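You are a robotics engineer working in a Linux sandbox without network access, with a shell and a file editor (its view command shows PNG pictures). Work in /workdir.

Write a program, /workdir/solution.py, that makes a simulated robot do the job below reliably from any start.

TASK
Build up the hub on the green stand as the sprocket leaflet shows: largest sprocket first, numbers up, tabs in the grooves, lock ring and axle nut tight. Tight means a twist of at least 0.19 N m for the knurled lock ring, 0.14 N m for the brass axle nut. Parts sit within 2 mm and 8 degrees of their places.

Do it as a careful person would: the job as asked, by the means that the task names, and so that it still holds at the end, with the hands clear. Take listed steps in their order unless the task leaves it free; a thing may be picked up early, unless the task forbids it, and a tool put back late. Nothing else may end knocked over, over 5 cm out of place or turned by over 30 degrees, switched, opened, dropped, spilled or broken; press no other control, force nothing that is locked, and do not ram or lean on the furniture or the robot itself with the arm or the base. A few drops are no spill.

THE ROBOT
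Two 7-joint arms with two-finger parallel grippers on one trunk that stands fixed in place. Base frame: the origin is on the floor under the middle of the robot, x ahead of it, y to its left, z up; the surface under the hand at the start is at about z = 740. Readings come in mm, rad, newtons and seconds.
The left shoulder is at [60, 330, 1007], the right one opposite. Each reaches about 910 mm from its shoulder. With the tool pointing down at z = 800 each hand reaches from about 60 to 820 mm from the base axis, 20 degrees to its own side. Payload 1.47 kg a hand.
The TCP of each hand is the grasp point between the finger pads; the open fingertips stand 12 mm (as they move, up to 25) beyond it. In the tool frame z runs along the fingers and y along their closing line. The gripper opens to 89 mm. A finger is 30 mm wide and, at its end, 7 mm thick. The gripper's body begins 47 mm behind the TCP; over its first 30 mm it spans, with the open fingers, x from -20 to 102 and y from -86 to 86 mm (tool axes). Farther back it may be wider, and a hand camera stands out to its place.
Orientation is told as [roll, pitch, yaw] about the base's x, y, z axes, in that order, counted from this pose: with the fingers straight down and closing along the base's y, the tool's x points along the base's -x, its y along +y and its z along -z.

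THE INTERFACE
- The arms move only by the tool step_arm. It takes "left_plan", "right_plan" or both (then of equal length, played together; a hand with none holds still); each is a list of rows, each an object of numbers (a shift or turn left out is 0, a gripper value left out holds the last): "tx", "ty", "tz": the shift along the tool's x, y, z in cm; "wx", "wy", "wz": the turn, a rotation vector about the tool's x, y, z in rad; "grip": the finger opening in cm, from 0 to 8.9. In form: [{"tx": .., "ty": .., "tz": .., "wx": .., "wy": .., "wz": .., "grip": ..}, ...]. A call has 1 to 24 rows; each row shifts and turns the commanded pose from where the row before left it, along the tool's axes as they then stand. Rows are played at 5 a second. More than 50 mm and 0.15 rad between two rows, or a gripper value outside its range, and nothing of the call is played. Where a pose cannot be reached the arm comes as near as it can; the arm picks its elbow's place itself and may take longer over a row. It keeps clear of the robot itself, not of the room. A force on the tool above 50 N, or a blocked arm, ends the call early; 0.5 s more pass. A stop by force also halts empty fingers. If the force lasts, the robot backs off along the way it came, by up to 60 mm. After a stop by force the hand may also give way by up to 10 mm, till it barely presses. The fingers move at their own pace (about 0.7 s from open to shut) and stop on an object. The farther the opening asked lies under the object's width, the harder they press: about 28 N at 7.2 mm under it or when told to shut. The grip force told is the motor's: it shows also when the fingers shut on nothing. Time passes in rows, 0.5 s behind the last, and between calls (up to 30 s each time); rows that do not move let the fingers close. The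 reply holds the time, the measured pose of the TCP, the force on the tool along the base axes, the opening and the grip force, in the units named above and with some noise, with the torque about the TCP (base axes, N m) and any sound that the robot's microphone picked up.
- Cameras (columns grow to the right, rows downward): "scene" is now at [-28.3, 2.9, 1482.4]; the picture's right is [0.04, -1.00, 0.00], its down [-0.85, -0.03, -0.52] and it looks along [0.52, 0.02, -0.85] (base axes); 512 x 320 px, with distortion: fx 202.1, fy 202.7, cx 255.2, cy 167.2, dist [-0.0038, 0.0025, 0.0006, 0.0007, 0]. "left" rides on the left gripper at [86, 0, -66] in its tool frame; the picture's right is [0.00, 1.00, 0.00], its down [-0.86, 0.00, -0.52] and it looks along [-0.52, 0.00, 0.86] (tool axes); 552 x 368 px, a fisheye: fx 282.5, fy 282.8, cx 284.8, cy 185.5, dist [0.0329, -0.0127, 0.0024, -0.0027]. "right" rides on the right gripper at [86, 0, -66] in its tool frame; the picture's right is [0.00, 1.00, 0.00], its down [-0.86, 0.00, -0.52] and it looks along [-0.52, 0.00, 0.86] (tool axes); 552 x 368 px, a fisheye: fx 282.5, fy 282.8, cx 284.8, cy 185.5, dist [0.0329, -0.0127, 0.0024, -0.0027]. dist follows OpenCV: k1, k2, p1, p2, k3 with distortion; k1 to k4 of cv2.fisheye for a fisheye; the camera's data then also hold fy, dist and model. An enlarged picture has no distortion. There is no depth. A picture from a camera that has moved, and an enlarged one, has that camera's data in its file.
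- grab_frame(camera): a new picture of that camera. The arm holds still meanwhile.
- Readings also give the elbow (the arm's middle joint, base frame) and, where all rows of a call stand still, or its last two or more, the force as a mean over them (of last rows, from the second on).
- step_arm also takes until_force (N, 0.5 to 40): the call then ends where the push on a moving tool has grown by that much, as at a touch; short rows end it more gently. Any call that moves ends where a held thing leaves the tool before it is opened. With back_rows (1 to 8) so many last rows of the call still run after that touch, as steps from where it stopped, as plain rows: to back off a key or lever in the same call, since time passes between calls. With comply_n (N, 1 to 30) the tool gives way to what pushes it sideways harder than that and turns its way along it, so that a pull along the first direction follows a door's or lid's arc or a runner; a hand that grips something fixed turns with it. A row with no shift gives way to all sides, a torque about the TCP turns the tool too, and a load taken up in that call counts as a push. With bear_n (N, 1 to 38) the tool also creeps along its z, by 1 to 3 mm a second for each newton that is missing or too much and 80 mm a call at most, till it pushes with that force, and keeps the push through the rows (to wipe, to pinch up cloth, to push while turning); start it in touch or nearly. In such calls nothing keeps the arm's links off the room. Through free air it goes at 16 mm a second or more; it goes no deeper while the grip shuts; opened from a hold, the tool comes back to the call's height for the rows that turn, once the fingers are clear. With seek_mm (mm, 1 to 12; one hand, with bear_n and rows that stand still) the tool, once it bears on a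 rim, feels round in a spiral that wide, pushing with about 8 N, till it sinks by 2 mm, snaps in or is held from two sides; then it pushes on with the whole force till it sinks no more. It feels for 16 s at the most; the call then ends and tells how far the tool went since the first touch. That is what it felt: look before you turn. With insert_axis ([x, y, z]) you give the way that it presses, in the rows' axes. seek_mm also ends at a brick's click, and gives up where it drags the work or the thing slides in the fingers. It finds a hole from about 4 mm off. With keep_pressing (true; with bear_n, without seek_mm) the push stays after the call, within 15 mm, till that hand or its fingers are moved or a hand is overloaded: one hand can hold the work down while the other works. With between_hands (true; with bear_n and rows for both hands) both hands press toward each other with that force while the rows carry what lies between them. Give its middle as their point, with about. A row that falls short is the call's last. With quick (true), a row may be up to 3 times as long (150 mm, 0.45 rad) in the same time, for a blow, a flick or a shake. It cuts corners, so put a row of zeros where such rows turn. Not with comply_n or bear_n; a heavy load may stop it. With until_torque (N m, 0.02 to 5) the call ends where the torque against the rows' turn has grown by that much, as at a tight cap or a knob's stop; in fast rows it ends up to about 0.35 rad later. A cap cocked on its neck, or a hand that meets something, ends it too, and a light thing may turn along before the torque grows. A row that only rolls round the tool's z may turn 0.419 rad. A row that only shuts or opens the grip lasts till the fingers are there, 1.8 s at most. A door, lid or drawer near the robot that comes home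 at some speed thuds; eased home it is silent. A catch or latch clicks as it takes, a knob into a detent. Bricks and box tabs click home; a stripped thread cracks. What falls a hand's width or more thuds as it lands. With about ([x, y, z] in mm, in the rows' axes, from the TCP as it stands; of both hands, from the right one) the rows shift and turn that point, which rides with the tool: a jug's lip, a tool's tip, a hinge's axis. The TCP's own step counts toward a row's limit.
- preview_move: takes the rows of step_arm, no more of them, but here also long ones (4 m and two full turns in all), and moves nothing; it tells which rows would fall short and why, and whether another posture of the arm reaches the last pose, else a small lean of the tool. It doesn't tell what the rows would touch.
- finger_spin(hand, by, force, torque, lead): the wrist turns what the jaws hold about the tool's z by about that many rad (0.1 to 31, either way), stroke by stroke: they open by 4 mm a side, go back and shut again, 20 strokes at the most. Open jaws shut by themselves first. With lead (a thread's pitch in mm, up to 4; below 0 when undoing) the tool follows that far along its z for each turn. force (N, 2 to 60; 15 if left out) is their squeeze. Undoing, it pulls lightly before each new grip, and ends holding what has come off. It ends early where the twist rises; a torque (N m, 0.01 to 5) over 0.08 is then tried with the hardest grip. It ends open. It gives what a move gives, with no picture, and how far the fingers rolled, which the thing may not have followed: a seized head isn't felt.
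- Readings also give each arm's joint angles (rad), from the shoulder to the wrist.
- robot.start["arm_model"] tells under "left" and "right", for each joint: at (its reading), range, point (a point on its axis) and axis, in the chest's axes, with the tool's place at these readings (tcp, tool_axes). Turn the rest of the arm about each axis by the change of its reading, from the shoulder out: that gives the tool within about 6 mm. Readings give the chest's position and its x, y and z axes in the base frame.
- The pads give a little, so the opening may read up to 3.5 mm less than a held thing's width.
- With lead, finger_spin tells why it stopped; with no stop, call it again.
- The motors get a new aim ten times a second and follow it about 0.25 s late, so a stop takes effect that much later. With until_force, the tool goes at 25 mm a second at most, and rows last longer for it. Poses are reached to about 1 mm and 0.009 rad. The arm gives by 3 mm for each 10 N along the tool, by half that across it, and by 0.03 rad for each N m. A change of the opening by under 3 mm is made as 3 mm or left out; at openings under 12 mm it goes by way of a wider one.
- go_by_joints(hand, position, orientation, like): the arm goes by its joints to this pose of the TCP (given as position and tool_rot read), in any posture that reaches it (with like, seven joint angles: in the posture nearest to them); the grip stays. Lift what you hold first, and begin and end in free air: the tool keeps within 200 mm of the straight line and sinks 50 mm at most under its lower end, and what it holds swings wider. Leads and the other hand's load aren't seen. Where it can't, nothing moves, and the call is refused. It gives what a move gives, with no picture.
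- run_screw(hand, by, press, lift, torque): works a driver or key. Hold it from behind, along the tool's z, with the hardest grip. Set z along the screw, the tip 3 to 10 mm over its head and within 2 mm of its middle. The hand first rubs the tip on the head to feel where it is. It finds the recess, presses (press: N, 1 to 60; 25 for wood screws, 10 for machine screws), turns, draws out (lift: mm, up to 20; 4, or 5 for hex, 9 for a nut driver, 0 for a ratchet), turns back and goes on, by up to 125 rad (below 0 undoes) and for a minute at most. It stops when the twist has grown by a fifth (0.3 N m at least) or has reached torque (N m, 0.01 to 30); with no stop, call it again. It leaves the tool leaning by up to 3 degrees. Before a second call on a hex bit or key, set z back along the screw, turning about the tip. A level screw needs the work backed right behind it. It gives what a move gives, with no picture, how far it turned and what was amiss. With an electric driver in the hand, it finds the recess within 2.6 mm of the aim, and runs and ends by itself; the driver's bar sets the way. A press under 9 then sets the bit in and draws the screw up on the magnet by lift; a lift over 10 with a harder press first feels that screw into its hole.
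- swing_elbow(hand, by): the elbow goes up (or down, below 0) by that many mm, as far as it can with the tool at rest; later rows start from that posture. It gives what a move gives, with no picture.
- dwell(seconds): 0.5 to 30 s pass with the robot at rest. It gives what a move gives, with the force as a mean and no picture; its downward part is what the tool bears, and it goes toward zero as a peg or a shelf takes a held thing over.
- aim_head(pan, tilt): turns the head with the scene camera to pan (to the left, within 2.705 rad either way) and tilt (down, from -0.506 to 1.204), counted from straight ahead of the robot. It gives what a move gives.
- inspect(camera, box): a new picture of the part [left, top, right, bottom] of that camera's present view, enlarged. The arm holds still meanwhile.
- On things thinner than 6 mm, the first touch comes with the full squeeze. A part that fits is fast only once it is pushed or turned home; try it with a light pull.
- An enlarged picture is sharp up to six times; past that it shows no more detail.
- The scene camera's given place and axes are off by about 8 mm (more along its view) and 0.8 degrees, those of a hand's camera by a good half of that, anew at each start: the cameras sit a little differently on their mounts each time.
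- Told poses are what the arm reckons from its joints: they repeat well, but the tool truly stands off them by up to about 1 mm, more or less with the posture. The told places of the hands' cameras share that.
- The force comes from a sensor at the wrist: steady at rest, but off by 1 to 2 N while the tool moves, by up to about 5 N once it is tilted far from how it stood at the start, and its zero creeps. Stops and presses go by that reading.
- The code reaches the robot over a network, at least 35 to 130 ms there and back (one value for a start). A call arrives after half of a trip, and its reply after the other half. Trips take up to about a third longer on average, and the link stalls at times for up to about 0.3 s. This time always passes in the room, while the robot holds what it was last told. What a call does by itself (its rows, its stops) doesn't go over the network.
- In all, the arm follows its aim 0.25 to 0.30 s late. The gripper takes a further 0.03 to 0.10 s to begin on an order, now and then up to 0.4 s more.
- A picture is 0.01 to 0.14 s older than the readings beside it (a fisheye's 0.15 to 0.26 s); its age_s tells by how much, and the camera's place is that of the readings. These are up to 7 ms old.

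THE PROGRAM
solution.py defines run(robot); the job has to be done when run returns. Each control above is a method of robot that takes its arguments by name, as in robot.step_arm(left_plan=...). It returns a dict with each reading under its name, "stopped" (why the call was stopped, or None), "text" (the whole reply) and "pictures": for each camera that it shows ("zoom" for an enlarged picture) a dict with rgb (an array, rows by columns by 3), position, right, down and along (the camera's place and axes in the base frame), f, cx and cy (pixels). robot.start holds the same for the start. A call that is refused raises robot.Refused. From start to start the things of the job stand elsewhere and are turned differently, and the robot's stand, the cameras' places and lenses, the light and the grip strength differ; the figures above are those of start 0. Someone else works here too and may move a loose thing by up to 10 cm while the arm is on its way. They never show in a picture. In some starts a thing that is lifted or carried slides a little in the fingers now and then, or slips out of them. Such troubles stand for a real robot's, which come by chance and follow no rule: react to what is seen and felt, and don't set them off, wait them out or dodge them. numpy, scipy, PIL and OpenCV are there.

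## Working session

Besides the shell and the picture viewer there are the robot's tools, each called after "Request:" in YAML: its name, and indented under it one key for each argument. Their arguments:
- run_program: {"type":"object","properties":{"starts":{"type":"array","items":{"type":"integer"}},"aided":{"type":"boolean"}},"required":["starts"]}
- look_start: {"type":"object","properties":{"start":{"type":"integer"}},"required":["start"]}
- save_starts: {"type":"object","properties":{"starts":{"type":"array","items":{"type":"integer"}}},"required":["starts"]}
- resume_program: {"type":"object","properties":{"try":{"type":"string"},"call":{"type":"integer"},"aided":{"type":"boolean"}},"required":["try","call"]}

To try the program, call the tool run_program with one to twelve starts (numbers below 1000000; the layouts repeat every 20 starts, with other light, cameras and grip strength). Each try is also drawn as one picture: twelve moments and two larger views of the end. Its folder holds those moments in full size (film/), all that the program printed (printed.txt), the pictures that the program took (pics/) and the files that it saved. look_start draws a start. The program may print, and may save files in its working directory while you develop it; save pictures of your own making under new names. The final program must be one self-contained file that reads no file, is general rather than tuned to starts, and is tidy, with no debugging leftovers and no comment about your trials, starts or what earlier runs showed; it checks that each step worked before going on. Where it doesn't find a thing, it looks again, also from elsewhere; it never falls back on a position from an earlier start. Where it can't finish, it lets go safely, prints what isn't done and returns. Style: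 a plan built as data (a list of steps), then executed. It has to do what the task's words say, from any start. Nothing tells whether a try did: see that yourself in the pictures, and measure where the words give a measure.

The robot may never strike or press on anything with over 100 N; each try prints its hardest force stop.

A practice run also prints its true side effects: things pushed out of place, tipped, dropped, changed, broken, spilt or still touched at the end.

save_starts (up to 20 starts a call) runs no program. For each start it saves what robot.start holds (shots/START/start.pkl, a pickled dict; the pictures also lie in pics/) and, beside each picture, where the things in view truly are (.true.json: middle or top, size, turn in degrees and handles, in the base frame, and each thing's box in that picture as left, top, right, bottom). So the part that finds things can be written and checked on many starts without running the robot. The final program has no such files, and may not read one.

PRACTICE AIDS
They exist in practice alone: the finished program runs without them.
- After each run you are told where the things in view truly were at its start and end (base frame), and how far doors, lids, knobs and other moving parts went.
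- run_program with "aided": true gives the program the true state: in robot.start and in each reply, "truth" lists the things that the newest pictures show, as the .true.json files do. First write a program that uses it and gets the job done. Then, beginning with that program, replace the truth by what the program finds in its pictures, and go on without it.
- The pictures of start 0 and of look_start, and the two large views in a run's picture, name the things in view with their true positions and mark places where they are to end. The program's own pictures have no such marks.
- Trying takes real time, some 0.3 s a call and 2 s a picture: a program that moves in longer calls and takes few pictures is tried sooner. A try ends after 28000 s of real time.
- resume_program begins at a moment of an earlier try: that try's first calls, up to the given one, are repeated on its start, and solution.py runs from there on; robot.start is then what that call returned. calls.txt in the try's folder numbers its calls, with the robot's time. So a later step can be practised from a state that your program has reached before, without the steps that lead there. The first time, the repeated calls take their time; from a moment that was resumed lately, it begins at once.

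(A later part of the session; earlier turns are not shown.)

```bash
cd /workdir && sed -n 1,340p src/g_job.py
```

```text
# ---------------------------------------------------------------- the job

HOVER, CLOSE = 65.0, 25.0   # how far back from a grasp the hand takes its two looks
ATTEMPTS = 6
GENTLE, CREEP = 1.2, 0.4    # N and mm a row: a touch that does not swing a thin part in the fingers


def likeliest_axis(pecks):
    """Where to try next after pecks (x, y, height) that landed on a shaft's rim. Its axis is near
    where it was seen, not just where they were and, if the rim is bevelled, nearer to the deeper ones."""
    spots = np.mgrid[-2.5:2.55:0.1, -2.5:2.55:0.1].reshape(2, -1).T
    apart = np.linalg.norm(spots[:, None] - pecks[:, :2], axis=2)
    cost = 5 * np.log(1 + (spots ** 2).sum(1) / 1.2) - 2 * np.log(1 - 0.8 * np.exp(-(apart / 0.35) ** 2)).sum(1)
    out, up = (values - values.mean(-1, keepdims=True) for values in (np.minimum(apart, 2), pecks[:, 2]))
    bevel = np.clip(out @ up / ((out ** 2).sum(1) + 0.1), 0, 1)
    cost += ((up - bevel[:, None] * out) ** 2).sum(1) / 0.35 ** 2
    return spots[cost.argmin()]


def natural_heading(tool):
    """The heading at which a hand that leans like this has the most reach to spare."""
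    return math.pi / 2 - 0.3 * tool.R[2, 0]


@dataclass
class Hold:
    arm: Arm
    kind: Kind
    grasp: Grasp
    part: Pose      # in the tool frame
    origin: Pose    # where the part was taken from
    yaw: float = 0  # the part's turn on the hub


class Job:
    def __init__(self, robot, plan):
        self.link, self.plan, self.done = Link(robot), plan, 0
        self.head = Head(self.link)
        self.arms = [Arm(self.link, "left"), Arm(self.link, "right")]
        self.hub, self.hubs = None, {}      # as last seen, and as each arm reckons it
        self.bench, self.head_error = None, np.zeros(3)
        self.sightings, self.pegs = [], []
        self.working, self.hold, self.tightened = self.arms[0], None, None

    # ---- getting about

    def safe_height(self, tool):
        """The tool's height at which the hand, and what it holds, pass over the axle."""
        return self.hub.p[2] + AXLE_TOP + 20 - (hand_points(18) @ tool.R[2]).min()

    def route(self, start, goal):
        """Up, across and down to the goal."""
        if math.dist(goal.p[:2], start.p[:2]) < 30 and angle_between(start, goal) < 0.3:
            return [goal.at_height(max(goal.p[2], start.p[2])), goal]
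        height = max(self.safe_height(start), self.safe_height(goal))
        return [pose.at_height(max(height, pose.p[2])) for pose in (start, goal)] + [goal]

    def travel(self, arm, goal, opening=None):
        """Goes to the goal with the other arm out of the way, from a fresh posture if need be."""
        if self.working is not arm:
            self.park()
        self.working = arm
        if not arm.follows(*self.route(arm.aim, goal)):
            note("UNFOLD", arm.name, goal.p, arm.heading(goal), arm.reading("joint angles"))
            arm.feel(arm.aim.at_height(max(arm.aim.p[2] + 5, self.safe_height(arm.aim) + 70)), 12, step=5)
            arm.unfold()
            if not arm.follows(*self.route(arm.aim, goal)):
                arm.missed.append(goal)
                raise OutOfReach(f"the {arm.name} arm cannot get there")
        arm.move(*self.route(arm.aim, goal), step=30 if self.hold else 45, opening=opening)

    def park(self):
        self.travel(self.working, self.working.parking)

    # ---- the hub

    def locate_stand(self):
        for aim in (None, (0.0, 1.0), (0.5, 0.95), (-0.5, 0.95), (0.0, 0.7)):
            if aim:
                self.head.aim(*aim)
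            stand = find_stand(self.head.look())
            if stand is not None:
                return stand
        raise Trouble("the green stand is not to be seen")

    def measure_hub(self, arm):
        """Measures the hub as this arm reckons places, from another side if need be."""
        shape = hub_shape()
        for heading in (1.57, 2.4, 3.14):
            axes, pose = tool_axes(arm.side * heading), self.hub
            if not self.hubs:
                self.travel(arm, Pose(pose.p + 110 * UP, axes))
                pose, support = find_hub(arm.look(pose([0, 0, -15]), 80), shape, pose, 45, range(-15, 16, 5))
                if support < 0.5:
                    continue
            self.travel(arm, Pose(pose.p + 70 * UP, axes))
            view = arm.look(pose([0, 0, -10]), 45)
            pose, support = refine([(view, shape)], search(view, shape, pose, 4), [3, 3, 3, 0, 0, 0.05])
            if support > 0.5:
                self.hub = self.hubs[arm] = pose
                return
        raise Trouble("the hub is not seen clearly")

    def prepare(self):
        for arm in self.arms:
            arm.unfold()
        stand = self.locate_stand()
        self.hub = self.bench = level(stand - STAND_TOP * UP)
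        tiles = self.head_tiles()
        for arm in self.arms:
            self.travel(arm, Pose(self.hub.p + [-60, arm.side * 60, 130], tool_axes(arm.side * math.pi / 2)))
            arm.calibrate()
            self.measure_hub(arm)
        self.bench, self.head_error = self.hub, (stand - self.hub.p) * [1, 1, 0]
        self.survey(tiles)

    def stack(self, count):
        """The first parts of the plan in their places, as tubes in the hub's frame."""
        return [(0, step.kind.radius, step.seat, step.top) for step in self.plan[:count]]

    def bulk(self, count):
        """The stand and the hub with so many parts on, as tubes in the hub's frame."""
        return [(0, 60, BOARD, STAND_TOP), (0, 29, STAND_TOP, SHOULDER)] + HUB_COLUMNS + self.stack(count)

    # ---- finding parts

    def head_tiles(self):
        corners = [[(x + i * 260, y + j * 350, BOARD) for i in (0, 1) for j in (0, 1)] for x in (-250, -10) for y in (-500, -170, 160)]
        views = [self.head.look(self.bench(tile) + self.head_error) for tile in corners]
        return [view for view in views if view]

    def view_of(self, place, radius):
        """A view from straight above a place on the board, in a list that is empty if no hand gets there."""
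        for arm in sorted(self.arms, key=lambda arm: -arm.side * place[1]):
            for heading in (1.57, 2.4, 3.14, 0.8):
                axes = tool_axes(arm.side * heading, 0.25)
                tool = Pose(place - axes @ CAMERA_MOUNT.p, axes).at_height(self.hub.p[2] + 85)
                if arm.reaches(tool):
                    with suppress(OutOfReach):
                        self.travel(arm, tool, opening=89)
                        return [arm.look(np.append(place[:2], self.hub.p[2] + BOARD), radius)]
        return []

    def spot(self, views, middle, height, half, cell, lost=None):
        """Sightings of the parts that are still to be fitted, at this height round the middle."""
        if not views:
            return []
        for view in views:
            for _, radius, low, high in self.bulk(self.done)[1:]:
                view.hide(self.hub(np.vstack([arc(radius, z, spacing=4)[0] for z in (low, high)])))
        chart = Map(views, level([*middle[:2], self.hub.p[2] + height]), half, cell)
        sightings = spot_parts(chart, [step.kind for step in self.plan[self.done:]], lost)
        return [sighting for sighting in sightings if self.bench.inv(sighting.pose.p)[0] < BOARD_HIGH[0]]

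    def survey(self, tiles=None):
        """Looks for all parts with the head, and with a hand where the hub hides the board from it.
        The clearest sightings come first, and like parts from left to right."""
        if not tiles:
            self.park()
            tiles = self.head_tiles()
        for view in tiles:
            view.camera = view.camera + -self.head_error
        behind = self.hub.p * (1 + 105 / np.linalg.norm(self.hub.p[:2]))
        self.sightings = (self.spot(tiles, self.bench.p, BOARD + 13, (240, 490), 0.7)
                          + self.spot(self.view_of(behind, 110), behind, BOARD + 13, 110, 0.5))
        self.sightings.sort(key=lambda s: (-min(s.score, 0.6), -s.pose.p[1]) if s.kind is SPACER else (-s.score, 0))

    def look_round(self, kind, places):
        """Looks from above for a lost part round these places, and puts what is new there first."""
        known, seen = [s for s in self.sighted(kind) if s.score > 0.6], []
        for place in places:
            views = self.view_of(place, 140)
            for top in kind.tops:
                seen += [s for s in self.spot(views, place, top, 140 + kind.radius / 2, 0.6, kind) if s.kind is kind]
        for sighting in sorted(seen, key=lambda s: s.score):
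            if not any(sighting.near(other, 8) for other in known):
                self.forget(sighting)
                self.sightings.insert(0, sighting)
        note("round", kind.name, *[f'{s.score:.2f}{s.pose.p.round()}' for s in self.sighted(kind)[:5]])

    def sighted(self, kind):
        return [sighting for sighting in self.sightings if sighting.kind is kind]

    def forget(self, sighting):
        self.sightings = [s for s in self.sightings if s.kind is not sighting.kind or not s.near(sighting, 15)]

    def look_closely(self, sighting):
        """A sighting from where the hand would go in, of a part that stands on its peg, lies flat or leans."""
        kind, guess = sighting.kind, level(sighting.pose.p)
        choice = self.choose_grasp(kind, sighting.pose, self.done)
        if not choice:
            return Sighting(kind, guess, 0.0)
        arm, grasp, _ = choice
        self.travel(arm, self.way_in(sighting.pose * grasp.tool, grasp, HOVER), opening=min(89, grasp.opening + 20))
        view = arm.look(guess.p, kind.radius + 28)
        guesses = [along_sight(view, guess, self.hub.p[2] + top - guess.p[2]) for top in kind.tops]
        fits = [fit_part(view, kind, start, 26) for start in guesses]
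        if best_of(fits)[1] < 0.7:
            fits += [fit_part(view, kind, start, 26, tilt) for tilt in kind.tilts for start in guesses]
        pose, support = best_of(fits)
        note("look", kind.name, pose.p, pose.yaw, pose.tilt, support)
        return Sighting(kind, pose, support, view)

    def first_look(self, sighting):
        """The close sighting of a part, or None if it is not there. A doubtful one gets another look."""
        found = self.look_closely(sighting)
        if found.score > 0.42 and (found.score < 0.57 or found.pose.tilt > 0.2 or not found.near(sighting, 20)):
            found = self.look_closely(found)
        return found if found.score > 0.57 else None

    def find(self, kind):
        """A close sighting of the part. Where it is not as it was seen, the search grows ever wider."""
        last = [sighting.pose.p for sighting in self.sighted(kind)[:1]]
        everywhere = [self.bench([x, y, BOARD]) for y in range(400, -401, -200) for x in (-150, 60)]
        searches = [(lambda: None, 2), (lambda: self.look_round(kind, last), 2),
                    (self.survey, 3), (lambda: self.look_round(kind, everywhere), 8)]
        duds = []
        for look, tries in searches:
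            look()
            for sighting in [s for s in self.sighted(kind) if not any(s.near(dud, 8) for dud in duds)][:tries]:
                self.forget(sighting)
                found = sighting if sighting.view else self.first_look(sighting)
                if found:
                    return found
                duds.append(sighting)
        raise Missing(f"the {kind.name} is nowhere to be seen within reach")

    # ---- choosing a grasp

    def loose_things(self):
        """The parts still on the board and the empty pegs, as columns."""
        pending = [step.kind for step in self.plan[self.done:]]
        parts = [s for kind in dict.fromkeys(pending) for rank, s in enumerate(self.sighted(kind))
                 if s.score > 0.45 or rank < pending.count(kind) - bool(self.hold and self.hold.kind is kind)]
        return self.pegs + [(*s.pose.p[:2], s.kind.radius, 0, s.pose.p[2]) for s in parts]

    def hub_clearance(self, points, built):
        x, y, z = self.hub.p
        return clearance(points, [(x, y, radius, z + low, z + high) for _, radius, low, high in self.bulk(built)])

    def clutter_clearance(self, points):
        """How far the points keep from the leaflet and the clutter that slope up behind the board."""
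        ahead, _, up = self.bench.inv(points).T
        return (0.7 * (BOARD_HIGH[0] + up - BOARD - ahead)).min()

    def room(self, points, spare, built):
        """How far the points keep from the hub with so many parts on and from all else but the thing at `spare`."""
        others = [column for column in self.loose_things() if math.dist(column[:2], spare[:2]) > column[2]]
        return min(self.hub_clearance(points, built), clearance(points, others), self.clutter_clearance(points))

    def ground_clearance(self, points):
        """How far the points keep from the board and the table."""
        points = self.bench.inv(points)
        beside = np.maximum(BOARD_LOW - points[:, :2], points[:, :2] - BOARD_HIGH).max(1)
        return min(np.maximum(beside, points[:, 2] - BOARD).min(), points[:, 2].min() - TABLE)

    @staticmethod
    def way_in(tool, grasp, distance):
        return tool + distance * (-tool.R[:, 2] if grasp.lean else UP)

    def swept(self, tool, grasp):
        """Points that the hand passes on its way to the grasp."""
        way = [self.way_in(tool, grasp, distance) for distance in np.linspace(0, HOVER, 6)]
        hand = hand_points(grasp.opening)
        return np.vstack([pose(hand) for pose in way + [way[-1] + rise * UP for rise in (20, 40, 60)]])

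    def choose_grasp(self, kind, pose, built, stay=1):
        """The arm and grasp that leave the most room and are the most natural, and that room; or None."""
        options = []
        for grasp in tumbled_grasps(pose) if kind is SLEEVE and pose.tilt > 0.2 else kind.grasps:
            tool = pose * grasp.tool
            swept, sight = self.swept(tool, grasp), np.linspace(tool(CAMERA_MOUNT.p), pose.p + 25 * UP, 15)
            if self.hub_clearance(swept, built) < -3 or self.clutter_clearance(swept) < -8:
                continue
            room = min(self.room(np.vstack([swept, sight]), pose.p, built), 12)
            ground = min(self.ground_clearance(tool(hand_points(grasp.opening))), 2)
            for arm in self.arms:
                cost = 2 * abs(arm.side * arm.heading(tool) - natural_heading(tool)) + 0.03 * max(0.0, -arm.side * pose.p[1])
                cost += 8 * grasp.lean + 0.3 * abs(grasp.tool.inv.p[0]) + stay * (arm is not self.working)
                options.append((room + 6 * ground - cost, arm, grasp, room))
        for _, arm, grasp, room in sorted(options, key=lambda option: -option[0]):
            way = [self.way_in(pose * grasp.tool, grasp, distance) for distance in (150, 0)]
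            if all(map(arm.reaches, way)) and (arm.posture_for(way[1])[0][3] < 3.05 or arm.follows(*way)):
                return arm, grasp, room
        return None

    # ---- picking

    @staticmethod
    def second_look(sighting, near):
        """The part's pose from both looks, which together tell its height."""
        kind, pose, far = sighting.kind, sighting.pose, sighting.view
        pairs, tilt = [(far, kind.shape), (near, kind.shape)], 0.1 if pose.tilt > 0.06 else 0.01
        pose, _ = best_of(refine(pairs, along_sight(far, pose, rise), leeway(kind, 3, 2, tilt)) for rise in range(-9, 10, 3))
        pose, support = refine(pairs[1:], pose, leeway(kind, 1, 0.01, 0.002))
        note("again", pose.p, pose.yaw, pose.tilt, _, support)
        if support < 0.35:
            raise Trouble(f"the {kind.name} is no longer where it was")
        return pose if pose.tilt > 0.06 else level(pose.p, pose.yaw)

    def pick(self, sighting):
        """Picks up a part that has been seen from close by."""
        kind, pose = sighting.kind, sighting.pose
        choice = self.choose_grasp(kind, pose, self.done, stay=10)
        if not choice:
            raise Trouble(f"the {kind.name} is out of reach")
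        arm, grasp, _ = choice
        note("grasp", arm.name, arm.heading(pose * grasp.tool), grasp.lean, grasp.tool.inv.p, _)
        self.travel(arm, self.way_in(pose * grasp.tool, grasp, HOVER), opening=grasp.opening)
        arm.move(self.way_in(pose * grasp.tool, grasp, CLOSE))
        pose = self.second_look(sighting, arm.look(pose.p, kind.radius + 9))
        arm.move(self.way_in(pose * grasp.tool, grasp, 14))
        arm.feel(pose * grasp.tool, 3)
        if abs(arm.grip(grasp.width - 8) - grasp.width + 0.5) > 2.5:
            raise Trouble(f"the fingers did not close on the {kind.name} as they should")
        self.hold = Hold(arm, kind, grasp, arm.pose.inv * pose, pose)
        if abs(pose.p[2] - self.hub.p[2] - kind.tops[0]) < 3:
            self.pegs.append((*pose.p[:2], min(kind.radius, 24), 0, pose.p[2]))
        if self.feel(arm.aim + 10 * UP, 12):
            raise Trouble(f"the {kind.name} does not come free")
        arm.move(self.way_in(arm.aim, grasp, HOVER - 10))

    def gripping(self):
        return abs(self.hold.arm.opening - self.hold.grasp.width) < 4

    def feel(self, goal, force, step=2.0):
        """A guarded move with a part in the fingers."""
        touched = self.hold.arm.feel(goal, force, step)
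        if not self.gripping():
            raise Trouble(f"the {self.hold.kind.name} slipped out")
        return touched

    def let_go(self):
        arm, grasp = self.hold.arm, self.hold.grasp
        self.hold = None
        arm.grip(grasp.opening)
        arm.move(arm.aim + 45 * UP, step=20)
```

```bash
cd /workdir && sed -n 340,670p src/g_job.py; cat dev/hooks.py dev/keys.py dev/t8.py dev/t6.py dev/t5.py dev/mk.sh dev/sum.sh dev/seg.sh dev/venv.py
```

```text
    # ---- setting aside

    def free_spot(self):
        """The tool's pose that has the held part, as it is turned now, on a free piece of the board."""
        hold, arm, things = self.hold, self.hold.arm, self.loose_things()
        lying = arm.aim * hold.part
        foot = lying([0, 0, -hold.kind.height]) - hold.kind.radius * math.sin(lying.tilt) * UP
        spots = [self.bench([x, y, BOARD]) for x in np.arange(BOARD_LOW[0] + 35, BOARD_HIGH[0] - 60, 15)
                 for y in range(-300, 301, 15) if 180 < math.hypot(x, y) < 300]
        spots.sort(key=lambda spot: 0.02 * np.linalg.norm(spot - foot) - min(clearance(spot[None], things), hold.kind.radius + 25))
        for spot in spots:
            tool = arm.aim + (spot - foot)
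            if self.room(self.swept(tool, hold.grasp), [0, 0], self.done) > 6 and arm.reaches(tool):
                return tool
        raise Trouble(f"there is no free place for the {hold.kind.name}")

    def put_down(self):
        hold, arm, tool = self.hold, self.hold.arm, self.free_spot()
        self.travel(arm, tool + 25 * UP)
        self.feel(tool + -2 * UP, 3, step=1.5)
        self.sightings.insert(0, Sighting(hold.kind, arm.pose * hold.part, 1.0))
        self.let_go()

    def clear_sleeve(self):
        """Moves the sleeve away if the sprockets would overhang it."""
        if not self.hold:
            sighting = self.find(SLEEVE)
            choice = self.choose_grasp(SLEEVE, sighting.pose, len(self.plan))
            if choice and choice[2] >= 12 and not choice[1].lean:
                self.sightings.insert(0, Sighting(SLEEVE, sighting.pose, 1.0))
                return True
            self.pick(sighting)
        self.put_down()
        return True

    # ---- fitting

    def over_hub(self, height, shift=(0, 0), twist=0.0):
        """The tool's pose that has the held part on the hub's axis, its underside at this height."""
        hold = self.hold
        return self.hubs[hold.arm] * level([*shift, height + hold.kind.height], hold.yaw + twist) * hold.part.inv

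    def underside(self):
        """Where the middle of the held part's underside is, in the hub's frame."""
        hold = self.hold
        return (self.hubs[hold.arm].inv * hold.arm.pose * hold.part)([0, 0, -hold.kind.height])

    def choose_turn(self):
        """Turns the part as little as its tabs and the arm's reach allow."""
        hold, arm = self.hold, self.hold.arm
        if hold.kind is SLEEVE and hold.part.inv(CAMERA_MOUNT.p)[2] < -SLEEVE.height / 2:
            hold.part = hold.part * Pose([0, 0, -SLEEVE.height], turn(x=math.pi))
        yaws = [(self.hub.inv * hold.origin).yaw]
        if hold.kind.keyed:
            yaws = [yaws[0] - wrap(yaws[0], 2 * math.pi / 3)]
        hold.yaw = 0.0
        natural = arm.side * natural_heading(self.over_hub(0)) - arm.heading(self.over_hub(0))
        others = sorted(spins(3 if hold.kind.keyed else hold.kind.corners or 24), key=lambda yaw: abs(wrap(yaw - natural)))
        for hold.yaw in others if hold.kind is SLEEVE else yaws + others:
            if all(map(arm.reaches, (self.over_hub(SHOULDER / 2), self.over_hub(AXLE_TOP + 40), self.viewpoint()))):
                return
        raise Trouble(f"the hub is out of reach with the {hold.kind.name}")

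    def viewpoint(self):
        """The tool's pose from which its camera sees the hub past the held part, or through its bore."""
        tool = self.over_hub(AXLE_TOP + 10)
        away = (self.hub.p - tool(CAMERA_MOUNT.p)) * [1, 1, 0]
        distance = np.linalg.norm(away)
        return tool + away / distance * (self.hold.kind.radius + 4) if distance > 40 else tool

    def look_at_held(self):
        """Looks how the part lies in the fingers."""
        hold, arm, kind = self.hold, self.hold.arm, self.hold.kind
        expected = arm.pose * hold.part
        view = arm.look(expected.p, kind.radius + 10)
        shape = unhidden(kind.shape, HUB_COLUMNS, self.hubs[arm].inv * expected)
        pose, support = refine([(view, shape)], expected, leeway(kind, 2, 0.05 if kind is SLEEVE else 1, 0.03))
        if support < 0.55:
            pose, support = best_of([(pose, support)] + [
                refine([(view, shape)], search(view, shape, expected * Pose([0, 0, rise]), 10, self.slides(expected)), leeway(kind, 3, 3, 0.1))
                for rise in (0, -3, -6, 3)])
        change = arm.pose.inv * pose
        note("held", change.p - hold.part.p, rotvec(change.R @ hold.part.R.T) * 57.3, support)
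        if support < 0.35:
            raise Trouble(f"the {kind.name} is not seen in the fingers")
        hold.part = arm.pose.inv * pose

    def slides(self, pose):
        """How a part at this pose may have swung about the closing line of the fingers."""
        axis = pose.R.T @ self.hold.arm.pose.R[:, 1]
        return [Pose(R=turn(*angle * axis)) for angle in np.arange(-0.4, 0.41, 0.05)]

    def look_at_hub(self):
        """Finds the hub's axis from the very place from which the held part was seen."""
        arm, kind = self.hold.arm, self.hold.kind
        hub, (x, y, z) = self.hubs[arm], self.underside()
        cover = (kind.bore - 0.5, kind.radius + 1, z, z + kind.height)
        shape = unhidden(unhidden(hub_top_shape, HUB_COLUMNS + self.stack(self.done)), [cover], Pose([-x, -y, 0]))
        view = arm.look(hub([0, 0, 18]), 28)
        starts = hub, search(view, shape, hub, 8)
        pose, support = best_of(refine([(view, shape)], start, [1, 1, 0, 0, 0, 0], (4, 3, 2, 2)) for start in starts)
        note("hub", pose.p - self.bench.p, support)
        if support > 0.55:
            self.hub = self.hubs[arm] = pose
            return
        shape = unhidden(hub_shape(), self.stack(self.done))
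        pose, support = find_hub(arm.look(hub.p, 130), shape, hub, 110, [0])
        if support > 0.5:
            self.hub, self.hubs = pose, {each: pose * hub.inv * old for each, old in self.hubs.items()}
        raise Trouble("the hub is not where it was")

    def line_up(self, step):
        """Brings the held part over the mouth of its shaft."""
        arm = self.hold.arm
        self.choose_turn()
        self.travel(arm, self.viewpoint())
        self.look_at_held()
        self.look_at_hub()
        lowest = AXLE_TOP + 8 if step.mouth == AXLE_TOP else THREAD_TOP + 4
        arm.move(self.viewpoint(), self.over_hub(AXLE_TOP + 10), self.over_hub(lowest), step=12)

    def feel_axle(self):
        """Sets the held part's face on the axle: the height felt tells how far off it is along the line of sight."""
        hold, arm = self.hold, self.hold.arm
        aside = 5.5 * np.cross((self.hubs[arm].R.T @ arm.aim.R)[:, 1], UP)[:2]
        arm.move(self.over_hub(AXLE_TOP + 6, aside))
        if not self.feel(self.over_hub(AXLE_TOP - 7, aside), GENTLE, CREEP):
            raise Trouble("the axle is not felt where it should be")
        error, part = self.underside()[2] - AXLE_TOP, arm.pose * hold.part
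        note("axle", self.underside())
        ray = part.p - arm.pose(arm.mount.p)
        hold.part = arm.pose.inv * (part + ray * (np.clip(error, -0.6, 0.2) - error) / ray[2])
        arm.move(arm.aim + 2.5 * UP, self.over_hub(AXLE_TOP + 2.5))

    def feel_rim(self, step):
        """The height of the grooved body's rim, felt with the sprocket's tabs beside the grooves."""
        self.hold.arm.move(self.over_hub(THREAD_TOP + 4, twist=0.15))
        self.feel(self.over_hub(step.mouth - 3, twist=0.15), GENTLE, CREEP)
        height = self.underside()[2]
        note("rim", self.underside())
        if abs(height - step.mouth) > 2:
            raise Trouble("the hub's rim is not felt where it should be")
        self.hold.arm.move(self.over_hub(height + 1.5, twist=0.15), self.over_hub(height + 1.5))
        return height

    def enter(self, step):
        """Brings the held part onto its shaft, pecking round the mouth till it goes on."""
        self.line_up(step)
        arm, catch = self.hold.arm, min(3, (step.mouth - step.seat) / 2)
        rim = self.feel_rim(step) if catch < 2 else step.mouth
        if step.mouth == AXLE_TOP:
            self.feel_axle()
        shift, twist, pecks = (0, 0), 0.0, []
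        while len(pecks) < 30:
            self.feel(self.over_hub(max(step.seat - 1.5, rim - 5), shift, twist), GENTLE, CREEP)
            *place, height = self.underside()
            note("peck", np.array(shift), twist, self.underside())
            if height < rim - catch:
                self.hold.yaw += twist
                return
            pecks.append([*place, min(height, rim + 0.5)])
            if len(pecks) % 5 == 3:
                self.look_at_held()
            shift, hover = likeliest_axis(np.array(pecks)), max(height + 0.8, rim + 1.5)
            twist = 0.012 * (len(pecks) % 3 - 1) if len(pecks) > 7 and step.kind.keyed else 0.0
            arm.move(arm.aim + (hover - height) * UP, self.over_hub(hover, shift, twist))
        raise Trouble(f"the {step.kind.name} does not go onto the hub")

    def lowest(self, step):
        """How low the held part gets before it is home, or the hand stands on the stack or the axle."""
        x, y, z = (self.hubs[self.hold.arm].inv * self.hold.arm.pose)(hand_points(self.hold.grasp.width)).T
        floor = np.select([np.hypot(x, y) < 7, np.hypot(x, y) < GUARD.radius + 3], [AXLE_TOP, step.seat], BOARD)
        return max(step.seat, self.underside()[2] - (z - floor).min())

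    def slide_on(self, step):
        """Lowers the part till it or the hand comes to rest, easing it where it rubs."""
        self.enter(step)
        lowest = self.lowest(step)
        for _ in range(5):
            if self.underside()[2] < lowest + 1.5:
                break
            self.feel(self.over_hub(lowest - 0.5, self.underside()[:2]), 2.5, step=1.2)
            note("down", self.underside(), step.seat, lowest)
        if self.underside()[2] > max(lowest + 4, step.mouth - 6 if step.kind is SLEEVE else lowest):
            raise Trouble(f"the {step.kind.name} jams on the hub")
        self.let_go()

    def screw_on(self, step):
        """Runs the part down its thread till it is tight; takes it off again if that comes too soon or never."""
        self.enter(step)
        self.feel(self.over_hub(step.seat - 1, self.underside()[:2]), 3, step=1)
        note("thread", self.underside(), step.seat)
        arm, turns = self.hold.arm, self.underside()[2] - step.seat
        made, stopped = arm.spin(turns + 4, torque=step.torque)
        if "torque asked" not in (stopped or "") or made < turns - 2:
            arm.spin(-made - 1.5)
            arm.grip(self.hold.grasp.width - 8)
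            raise Trouble(f"the {step.kind.name} does not run home on its thread")
        self.tightened = step
        self.let_go()

    # ---- checking

    def seen_on_hub(self, step):
        """A sighting of the part wherever it has stayed on its shaft, or None."""
        arm, kind = self.working, step.kind
        hub, span = self.hubs[arm], step.mouth - step.seat
        view = arm.look(hub([0, 0, step.top + span / 2]), kind.radius + 8 + span / 3)

        def fit(rise, tilt):
            place = Pose([0, 0, step.top + rise])
            shape = unhidden(kind.shape, HUB_COLUMNS, place)
            pose, support = fit_part(view, kind, hub * place, 2, tilt, shape)
            return refine([(view, shape)], pose, leeway(kind, 1, 1, 0.1), (3, 2, 2)) if support > 0.45 else (pose, support)

        pose, support = fit(0, 0)
        if support < 0.6:
            pose, support = best_of([(pose, support)] + [fit(rise, tilt) for rise in np.arange(2, span + 13, 4) for tilt in (0, 0.2)])
        note("seat", kind.name, (hub.inv * pose).p - [0, 0, step.top], pose.tilt * 57.3, (hub.inv * pose).yaw * 57.3, support)
        return Sighting(kind, pose, support, view) if support > 0.53 else None

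    def is_home(self, step, sighting):
        place = self.hubs[self.working].inv * sighting.pose
        askew = step.kind.keyed and abs(wrap(place.yaw, 2 * math.pi / 3)) > 0.08
        loose = step.torque and self.tightened is not step
        return -3 < place.p[2] - step.top < 1.4 and place.tilt < 0.07 and not askew and not loose

    def check(self, step):
        """Whether the part is home, as seen from where the hand is or else from its usual side.
        A part that sits badly on the hub is noted, so that it is picked up again."""
        arm, sighting = self.working, None
        for elsewhere in (False, True):
            if elsewhere:
                self.travel(arm, Pose(self.hub.p + 75 * UP, tool_axes(arm.side * math.pi / 2)), opening=89)
            sighting = self.seen_on_hub(step) or sighting
            if sighting and self.is_home(step, sighting):
                return True
        if sighting:
            self.sightings.insert(0, sighting)
        return False

    # ---- the plan

    def back_off(self):
        """Gets the hand clear after a trouble, with the part if it still has it and that comes along."""
        arm = self.working
        clear = arm.aim.at_height(max(arm.aim.p[2] + 5, self.safe_height(arm.aim)))
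        if self.hold and self.gripping() and not arm.feel(clear, 12, step=5):
            return
        self.hold = None
        arm.grip(min(89, arm.opening + 8))
        arm.feel(clear, 12, step=5)

    def attempt(self, action, *arguments):
        """What the action returns, or None if it runs into a trouble that another try may get round."""
        try:
            return action(*arguments)
        except Missing:
            raise
        except Trouble as trouble:
            note("TROUBLE", trouble)
            print(f"trying again: {trouble}")
            self.back_off()
            return None

    def put_on(self, step):
        if not self.hold:
            self.pick(self.find(step.kind))
        (self.screw_on if step.torque else self.slide_on)(step)

    def review(self, step):
        """Whether the part that has left the hand is home. If it is not on the hub, it is looked for."""
        place = self.working.pose.p
        if math.dist(place[:2], self.hub.p[:2]) < 90 and self.check(step):
            return True
        if not any(sighting.view for sighting in self.sighted(step.kind)):
            self.look_round(step.kind, [place])
        return False

    def fit(self, step):
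        """Carries out one step of the plan and checks it, trying again where it goes wrong."""
        for arm in self.arms:
            arm.missed.clear()
        for _ in range(ATTEMPTS):
            self.attempt(self.put_on, step)
            if not self.hold and self.attempt(self.review, step):
                return
        raise Trouble(f"the {step.kind.name} did not get home")

    def make_room(self):
        with suppress(Missing):
            for _ in range(ATTEMPTS):
                if self.attempt(self.clear_sleeve):
                    return
                if not self.hold:
                    self.look_round(SLEEVE, [self.working.pose.p])

    def carry_out(self):
        try:
            self.prepare()
            self.make_room()
            for step in self.plan:
                note("=====", self.done, step.kind.name)
                self.fit(step)
                self.done += 1
                pending = [step.kind for step in self.plan[self.done:]]
                self.sightings = [s for s in self.sightings if s.kind in pending]
        except Trouble as trouble:
            note("GIVING UP", trouble)
            print(f"giving up: {trouble}")
            print("not fitted:", ", ".join(step.kind.name for step in self.plan[self.done:]))
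        try:
            if self.hold:
                self.put_down()
            if self.hub:
                self.park()
        except Trouble as trouble:
            print(f"the hands are not clear: {trouble}")


def run(robot):
    Job(robot, build_plan()).carry_out()


# ======== dev hooks
import builtins, pickle, time as _time
np.set_printoptions(suppress=True, precision=2, linewidth=200)
_LOG = open('log.txt', 'a')
def log(*a): builtins.print(*a, file=_LOG, flush=True)
_N = [0, 0]
_call = Link.__call__
def _logged(self, control, **a):
    _N[0] += 1
    try: r = _call(self, control, **a)
    except Trouble as e: log('#', _N[0], control, 'REFUSED', e); raise
    h = a.get('hand') or ('left' if 'left_plan' in a else 'right' if 'right_plan' in a else None)
    if control == 'preview_move': 'every row is in reach' in r['text'] or log('#', _N[0], 'PREVIEW', r['text'][:400])
    elif h:
        extra = {k: v for k, v in a.items() if k not in ('hand', 'left_plan', 'right_plan', 'like', 'position', 'orientation')}
        log(f"#{_N[0]} t={r['time']} {control[:4]} {h[0]} n={len(a.get(h+'_plan', []))} {extra or ''} p{r[h+'_position']} r{r[h+'_tool_rot']} F{r[h+'_wrist_force']} T{r[h+'_torque']} w={r[h+'_grip_width']} gf={r[h+'_finger_force']} q7={r[h+'_joint angles'][6]} {(r['stopped'] or '').replace('the force on the tool changed by as much as was asked; the commanded pose now lies on the row','F').replace(' hand)',')').replace('stopped in row','STOP')[:400].split(chr(39)+'s line')[0]} {r.get('sound', '')}")
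        if control == 'finger_spin': log('   ', {k: v for k, v in r.items() if not k.startswith(('left', 'right', 'chest', 'head', 'text', 'pictures', 'truth'))})
    return r
Link.__call__ = _logged
_vinit = View.__init__
def _vsave(self, picture, camera):
    _vinit(self, picture, camera); self.n = _N[0]
View.__init__ = _vsave
def dump(name, view, **more):
    ok, buf = cv2.imencode('.png', view.rgb)
    pickle.dump(dict(png=buf, f=view.f, cx=view.centre[0], cy=view.centre[1], cam=(view.camera.p, view.camera.R), **more), open(name + '.pkl', 'wb'))
_look = Arm.look
def _looked(self, point, radius):
    v = _look(self, point, radius); dump(f'v{_N[0]:03d}', v, tool=(self.pose.p, self.pose.R), w=self.opening, P=np.array(point), arm=self.name); return v
Arm.look = _looked
_hlook = Head.look
def _hlooked(self, points=None):
    v = _hlook(self, points)
    if v is not None: dump(f'h{_N[0]:03d}', v)
    return v
Head.look = _hlooked
def note(*a): log('   *', *[np.round(x, 2) if isinstance(x, (float, np.floating, np.ndarray)) else x for x in a])
_survey = Job.survey
def _surveyed(self, *a):
    _survey(self, *a); note('hub', self.hub.p, self.hub.yaw, 'head error', self.head_error, [(h.p, round(h.yaw, 3)) for h in self.hubs.values()])
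    for k in dict.fromkeys(s.kind for s in self.sightings): note(k.name, *[f'{s.score:.2f}{(s.pose.p - self.hub.p)[:2].round()}' for s in self.sightings if s.kind is k])
Job.survey = _surveyed

KEYS = {0: (447.8, 223.9, 1018.0), 1: (406.3, 495.5, 1102.2), 2: (393.2, 244.8, 1120.9), 3: (354.5, 167.2, 1119.5), 4: (388.4, 251.5, 1077.9), 5: (516.9, 86.9, 1046.3), 6: (376.9, 106.5, 1071.3), 7: (422.5, 189.4, 1082.1), 8: (477.8, 347.6, 1046.2), 9: (328.7, 212.7, 1123.8), 10: (441.7, 138.4, 1031.3), 11: (455.0, 215.2, 1050.7), 12: (448.8, 112.3, 1026.9), 13: (393.7, 243.3, 1084.5), 14: (425.0, 316.3, 1048.6), 15: (425.8, 181.5, 1027.5), 16: (343.7, 187.4, 1123.6), 17: (425.3, 182.3, 1036.4), 18: (372.7, 118.4, 1073.1), 19: (429.1, 171.4, 1030.2)}
def layout(robot): return min(KEYS, key=lambda s: math.dist(KEYS[s], robot.start["left_position"]))

def run(robot):
    K = {k.corners: k for k in SPROCKETS}
    kind = K[{0: 12, 3: 17, 5: 15}[layout(robot)]]
    job = Job(robot, build_plan()); job.prepare()
    job.pick(job.find(kind)); job.put_down()
    rim = list(kind.grasps)
    for pitch, preload, unders in ((0.785, 0, [8]), (0.785, 0, [2]), (0.55, 0, [8]), (0.55, 0, [2]), (0.35, 0, [8]), (0.35, 0, [2]), (0.55, 2, [8]), (0, 7, [2])):
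        kind.grasps[:] = [corner_grasp(yaw, pitch, rim[0].width, 4) for yaw in spins(18, math.pi / 2 + math.pi / 18)] if pitch else rim
        s = job.find(kind); pose = s.pose
        arm, grasp, _ = job.choose_grasp(kind, pose, 0, stay=10)
        job.travel(arm, job.way_in(pose * grasp.tool, grasp, HOVER), opening=grasp.opening)
        arm.move(job.way_in(pose * grasp.tool, grasp, CLOSE))
        pose = job.second_look(s, arm.look(pose.p, kind.radius + 9))
        arm.move(job.way_in(pose * grasp.tool, grasp, 14))
        arm.feel(pose * grasp.tool, 3); base = arm.aim
        rows, arm.aim = arm.rows_through([arm.aim + -preload * UP], 2); arm.play(rows + [{}, {}])
        out = [arm.pose([-15, 0, fingertip(arm.opening)])[2] - pose.p[2], arm.reading("wrist_force")[2]]
        for u in unders: arm.grip(grasp.width - u)
        out += [arm.opening - grasp.width, arm.pose.p[2] - base.p[2], arm.reading("wrist_force")[2], float(arm.reading("finger_force"))]
        arm.aim = arm.pose
        rows, arm.aim = arm.rows_through([base + 12 * UP], 3); st = arm.play(rows + [{}, {}])
        out += [arm.opening - grasp.width, float(arm.reading("finger_force"))]
        v = arm.look(pose.p, kind.radius + 9); q, sup = fit_part(v, kind, pose + 10 * UP, 5)
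        note('EXP', pitch, preload, unders, np.array(out), q.p[2] - pose.p[2], q.tilt, sup, st and st[:60])
        arm.aim = arm.pose
        arm.feel(base + 0.5 * UP, 3); arm.grip(grasp.opening); arm.aim = arm.pose; arm.move(arm.aim + 30 * UP)
        job.sightings.insert(0, Sighting(kind, pose, 1.0))

def run(robot):
    K = dict(g=GUARD, sp=SPACER, lock=LOCK_RING, sl=SLEEVE, nut=NUT, **{f't{k.corners}': k for k in SPROCKETS})
    # (kind, share of the way to the hub's viewpoint at which it is dropped; 2 = over the axle; None = not dropped)
    T = {0: [('g', 0.45), ('sp', 0.5), ('sl', None)], 1: [('t28', 0.3), ('t12', 0.6), ('sl', None), ('nut', None)],
         2: [('t24', 0.5), ('sp', 1.0), ('sl', 0.5)], 6: [('t21', 0.5), ('t13', 0.0), ('sl', None)],
         7: [('t19', 0.4), ('sp', 2), ('sl', 0.0), ('lock', 0.5)], 9: [('t17', 1.0), ('sp', 0.0), ('sl', None), ('nut', 0.5)],
         10: [('g', 0.0), ('t15', 2), ('sl', 1.0)], 11: [('t28', 0.7), ('t15', 0.5), ('sl', None), ('nut', 0.0)],
         12: [('t21', 0.0), ('sp', 0.25), ('sl', None), ('lock', 0.0)], 13: [('t24', 2), ('t17', 0.4), ('sl', None), ('nut', None)],
         14: [('t19', 0.0), ('sl', None), ('nut', None)], 16: [('sl', None), ('t13', 0.7), ('t12', 0.15)]}[layout(robot)]
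    full, plan, height = build_plan(), [], SHOULDER
    for name, _ in T:
        step = [s for s in full if s.kind is K[name]][0]; full.remove(step)
        if step.mouth == BODY_TOP: step = Step(step.kind, BODY_TOP, height); height += step.kind.height
        plan.append(step)
    job = Job(robot, plan + full); job.prepare(); job.make_room()
    line_up, drop = Job.line_up, [None]
    def dropping(self, step):
        share, drop[0] = drop[0], None
        if share is None: return line_up(self, step)
        arm = self.hold.arm
        if share == 2:
            self.choose_turn(); self.travel(arm, self.over_hub(AXLE_TOP + 10, (3, 2)))
        elif share > 0:
            self.choose_turn(); goal = self.viewpoint()
            self.travel(arm, Pose(arm.aim.p + share * (goal.p - arm.aim.p), goal.R if share == 1 else arm.aim.R).at_height(self.safe_height(arm.aim)))
        arm.grip(min(89, self.hold.grasp.width + 6)); self.hold = None
        raise Trouble('dropped')
    Job.line_up = dropping
    def no_screw(self, step):
        self.enter(step); self.back_off(); self.put_down(); raise Missing('fine')
    Job.screw_on = no_screw
    for step, (name, share) in zip(plan, T):
        note("=====", job.done, step.kind.name, 'drop', share); drop[0] = share
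        try: job.fit(step)
        except Trouble as e:
            note('TROUBLE END', e)
            if job.hold: job.put_down()
        job.done += 1
        pending = [step.kind for step in job.plan[job.done:]]
        job.sightings = [s for s in job.sightings if s.kind in pending]
    job.park()

def side_view(job):
    for arm in job.arms:
        for h in (0.5, 0.0, 1.0, 1.57, 2.2, 3.14):
            R = tool_axes(arm.side * h, -0.55); back = turn(z=arm.side * h) @ [-1, 0, 0]
            T = Pose(job.hub.p + 200 * back + 25 * UP - R @ CAMERA_MOUNT.p, R)
            if arm.reaches(T) and arm.reaches(T + 100 * UP):
                job.travel(arm, T, opening=89); arm.look(job.hub([0, 0, 2]), 42); note('side view'); job.park(); return

def run(robot):
    job = Job(robot, build_plan()); job.carry_out()
    if job.done == len(job.plan): side_view(job)
cd /workdir; cat src/[a-z]_*.py dev/hooks.py $@ > solution.py; python3 -m py_compile solution.py
for d in "$@"; do echo "## $d"; grep '\*' $d/log.txt | grep -E '=====|hub \[[ -]*[0-9]\.|rim|axle \[|UNFOLD|peck|down|seat|TROUBLE|GIVING|spun|thread|round' | cut -c6-140 | sed -E 's/  +/ /g; s/\[ /[/g; s/ \]/]/g; s/seat [a-z0-9 -]*\[/seat [/; s/True/T/; s/False/F/; s/-tooth sprocket/T/; s/peck \[[^]]*\]/p/; s/([0-9]\.[0-9])[0-9]+([] ])/\1\2/g; s/^down \[[^ ]* [^ ]* ([^]]*)\]/d \1/; s/^(hub \[[^ ]* [^ ]*) [^]]*\]/\1]/' | awk '/=====/{printf "\n%s %s: ",$2,$3; next} {printf "%s|",$0}'; echo; done
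# usage: seg.sh run_start pattern [n]  : notes of the step whose ===== line matches
grep '\*' runs/$1/log.txt | awk -v p="$2" '/=====/{on=($0~p)} on' | cut -c6-150 | sed -E 's/  +/ /g; s/\[ /[/g; s/ \]/]/g; s/([0-9]\.[0-9])[0-9]+([] ])/\1\2/g; s/-tooth sprocket/T/' | head -${3:-30} | tr '\n' '|'; echo
import pickle,glob,sys,time,os
for _f in sorted(glob.glob('/workdir/src/[a-z]_*.py')): exec(open(_f).read())
np.set_printoptions(suppress=True, precision=2, linewidth=200)
def note(*a): print('   *', *[np.round(x, 2) if isinstance(x, (float, np.floating, np.ndarray)) else x for x in a])
def ld(s,n,run='019'): return pickle.load(open(f'/workdir/runs/{run}_start{s}/{n}.pkl','rb'))
def draw(view,shape,pose,col=(255,0,255),scale=1,im=None):
    if im is None: im=cv2.resize(view.rgb,None,fx=scale,fy=scale,interpolation=cv2.INTER_CUBIC).copy()
    P,T=shape(pose.inv(view.camera.p)); uv=view.pixels(pose(P)); uv=uv[view.shows(uv)]
    for u,v in (uv+.5)*scale-.5: im[int(round(v)),int(round(u))]=col; im[int(round(v))-1,int(round(u))]=col
    return im
def show(ims,cols,out='/tmp/a.png',size=None):
    if size: ims=[cv2.resize(i,(size,int(size*i.shape[0]/i.shape[1])),interpolation=cv2.INTER_AREA) for i in ims]
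    h=max(i.shape[0] for i in ims); w=max(i.shape[1] for i in ims); W=np.zeros((h*((len(ims)+cols-1)//cols),w*cols,3),np.uint8)
    for k,i in enumerate(ims): W[k//cols*h:k//cols*h+i.shape[0],k%cols*w:k%cols*w+i.shape[1]]=i
    cv2.imwrite(out,W[...,::-1])
STARTS=[0,1,4,5,6,8,10,12]
def mounts(): return {k:Pose(*v) for k,v in pickle.load(open('/tmp/mounts.pkl','rb')).items()}
def hv(s,n,run='019'):
    z=ld(s,n,run); return hand_view(z,Pose(*z['tcp']),MOUNTS[s,n.split('_')[0]],z['w']),z
def lv(path):
    z=pickle.load(open(path,'rb')); z['rgb']=cv2.imdecode(z['png'],1)
    if 'tool' in z:
        T=Pose(*z['tool']); v=hand_view(z,T,T.inv*Pose(*z['cam']),z['w']); v.tool=T
    else: v=View(z,Pose(*z['cam']))
    v.z=z; return v
class FakeRobot:
    Refused=KeyError
    def __init__(s,n=0): s.start=pickle.load(open(f'/workdir/shots/{n}/start.pkl','rb'))
import re
def tagged(run,pat,step=None):
    """(view, line) for the notes that match, within steps whose title matches"""
    n=0; on=step is None; out=[]
    for l in open(f'/workdir/runs/{run}/log.txt').read().split('\n'):
        m=re.match(r'# ?(\d+)',l)
        if m: n=int(m[1])
        if step and '=====' in l: on=bool(re.search(step,l))
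        if on and re.search(r'\* '+pat,l):
            for k in (1,2):
                f=f'/workdir/runs/{run}/v{n+k+(pat.startswith("hub")):03d}.pkl'
                if os.path.exists(f): out.append((lv(f),l)); break
    return out
def hubz(run):
    l=[l for l in open(f'/workdir/runs/{run}/log.txt') if 'head error' in l][0]
    return np.array([float(x) for x in re.findall(r'-?\d+\.?\d*',l)[:3]])
```

```bash
cd /workdir && ls runs | tail -20; sh dev/seg.sh 034_start107 '13-tooth' 70; echo; grep -n -i '50 N\|above' runs/036_start0/log.txt | cut -c1-400 | head; cat runs/034_start107/printed.txt | cut -c1-200
```

```text
032_start9
033_start20
033_start21
033_start23
033_start31
033_start34
033_start36
034_start100
034_start101
034_start103
034_start107
034_start109
034_start110
034_start114
034_start116
035_start0
035_start3
035_start5
036_start0
036_start3
===== 13 13T|look 13T [312.5 10.0 763.3] 0.0 0.0 0.86|grasp right -0.7 0.0 [0. 0. 15.9] 12|again [312.6 9.9 762.9] 0.0 0.0 0.8 0.91|held [0.1 1.0 0.0] [-0.1 0.1 -0.4] 0.95|hub [0.1 -0.4 0.] 0.67|peck [0 0] 0.0 [0.2 -0.3 0.9]|peck [-0.1 0.1] 0.0 [0. 0.6 1.0]|peck [-0.2 0.] 0.0 [-0.0 0.7 0.9]|held [0.0 -0. -0.1] [-0.0 0.0 0.0] 0.89|peck [-0.2 0.] 0.0 [0.3 0.0 1.1]|peck [-0.3 0.] 0.0 [-0.9 0.4 1.]|peck [-0.3 0.] 0.0 [-0.7 0.0 1.1]|peck [-0.2 0.] 0.0 [-0.2 -0.3 1.1]|peck [-0.2 0.1] 0.0 [-0.0 -0.0 0.7]|held [-0.0 0. -0.0] [-0.1 0.3 0.0] 0.9|peck [-0.3 0.3] 0.0 [0.5 0.6 1.1]|peck [-0.3 0.3] -0.0 [0.2 0.4 1.0]|peck [-0.3 0.2] 0.0 [-0.1 0.0 0.9]|peck [0.1 -0.7] 0.0 [0.2 -1.0 0.9]|peck [0.7 -0.3] -0.0 [0.8 -0.0 0.9]|held [-0.0 -0.0 -0.0] [-0.0 0.3 0.0] 0.89|peck [-0.6 -0.5] 0.0 [-0.5 -0. 0.7]|peck [-0.4 -0.7] 0.0 [0.0 -0.7 0.9]|peck [-0.6 -0.6] -0.0 [-0.5 -0.6 0.9]|peck [0.6 -0.5] 0.0 [0.0 -0.3 0.9]|peck [0.6 -0.6] 0.0 [0.4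 -1. 0.9]|held [0.0 0. -0.0] [-0.0 0.2 0.0] 0.92|peck [-0.5 0.5] -0.0 [0.0 0.3 1.0]|peck [-0.5 0.5] 0.0 [-0.3 0.3 1.0]|peck [0.6 -0.5] 0.0 [0.6 -0.3 0.9]|peck [-0.9 -0.4] -0.0 [-0.8 -0.3 0.8]|peck [-0.6 0.8] 0.0 [-0.6 0.5 1.0]|held [-0. -0.0 -0.0] [-0.0 0.0 0.0] 0.9|peck [0.8 0.3] 0.0 [0.6 0.6 0.9]|peck [1. 0.3] -0.0 [0.3 0.2 1.0]|peck [-0.4 -1.] 0.0 [-0.1 -1. 0.9]|peck [1. 0.3] 0.0 [0.6 -0.4 1.0]|peck [1. 0.3] -0.0 [0.7 0.5 0.8]|held [-0.0 0. -0.0] [-0.0 0.1 0.0] 0.9|peck [-0.4 1.1] 0.0 [0.1 1.0 0.9]|peck [-0.5 1.] 0.0 [-0.3 1.0 0.9]|TROUBLE the 13T does not go onto the hub|held [-0.0 0. 0.0] [-0.0 -0.0 0.0] 0.94|hub [0.1 -0.4 0.] 0.66|peck [0 0] 0.0 [-0.6 0.1 0.8]|peck [0.1 0.] 0.0 [0.2 0.5 0.8]|peck [0. -0.1] 0.0 [-0.3 0.1 0.8]|held [0.0 0. -0.1] [-0.0 0.1 -0.] 0.89|peck [0.2 -0.1] 0.0 [0.5 -0.1 0.8]|peck [0. -0.3] 0.0 [0.3 -0.0 0.9]|peck [-0.1 -0.3] 0.0 [0.0 0.3 0.9]|peck [-0.1 -0.4] 0.0 [0.2 -0.1 1.0]|peck [-0.2 -0.4] 0.0 [-0.4 -0.3 0.8]|held [0. -0. -0.0] [-0.0 0.0 0.0] 0.89|peck [0. -0.6] 0.0 [-0.3 -0.2 0.7]|peck [0.1 -0.6] -0.0 [-0.6 -0.3 1.0]|peck [0.1 -0.6] 0.0 [0.1 -1.2 1.0]|peck [0.1 -0.6] 0.0 [-0.0 -0.1 0.7]|peck [-0.3 0.7] -0.0 [-0.5 0.6 0.7]|held [0.0 0. -0.0] [-0.0 0.2 0.0] 0.9|peck [0.1 -0.6] 0.0 [0.2 -0.2 0.9]|peck [0. -0.7] 0.0 [0.1 -0.4 0.8]|peck [0.7 0.4] -0.0 [0.8 0.2 0.9]|peck [-0.1 0.8] 0.0 [-0.0 0.5 0.8]|peck [-0.2 -0.8] 0.0 [-0.2 -0.9 0.7]|held [-0.0 0. -0.0] [-0.1 0.1 0.0] 0.9|peck [0.6 -0.7] -0.0 [0.7 -0.2 0.8]|peck [0.4 -0.8] 0.0 [0.1 -1.1 1.0]|peck [0.6 0.7] 0.0 [0.5 0.6 0.9]|

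157:#187 t=260.4 step l n=3  p[430.8, 194.5, 773.3] r[-0.005, -0.003, 0.953] F[-1.0, 0.2, 3.3] T[-0.05, -0.03, -0.01] w=50.9 gf=0.3 q7=-1.772 STOP 2 (left): the force on the tool passed its limit at 50 N (the readings are from after the stop); the commanded pose is now the measured one 
trying again: the hub is not where it was
trying again: the 13-tooth sprocket does not go onto the hub
trying again: the 13-tooth sprocket does not go onto the hub
trying again: the 13-tooth sprocket does not go onto the hub
trying again: the 13-tooth sprocket does not go onto the hub
trying again: the 13-tooth sprocket does not go onto the hub
trying again: the 13-tooth sprocket does not go onto the hub
giving up: the 13-tooth sprocket did not get home
not fitted: 13-tooth sprocket, spacer ring, 12-tooth sprocket, lock ring, sleeve, axle nut
the hands are not clear: the right arm cannot get there
```

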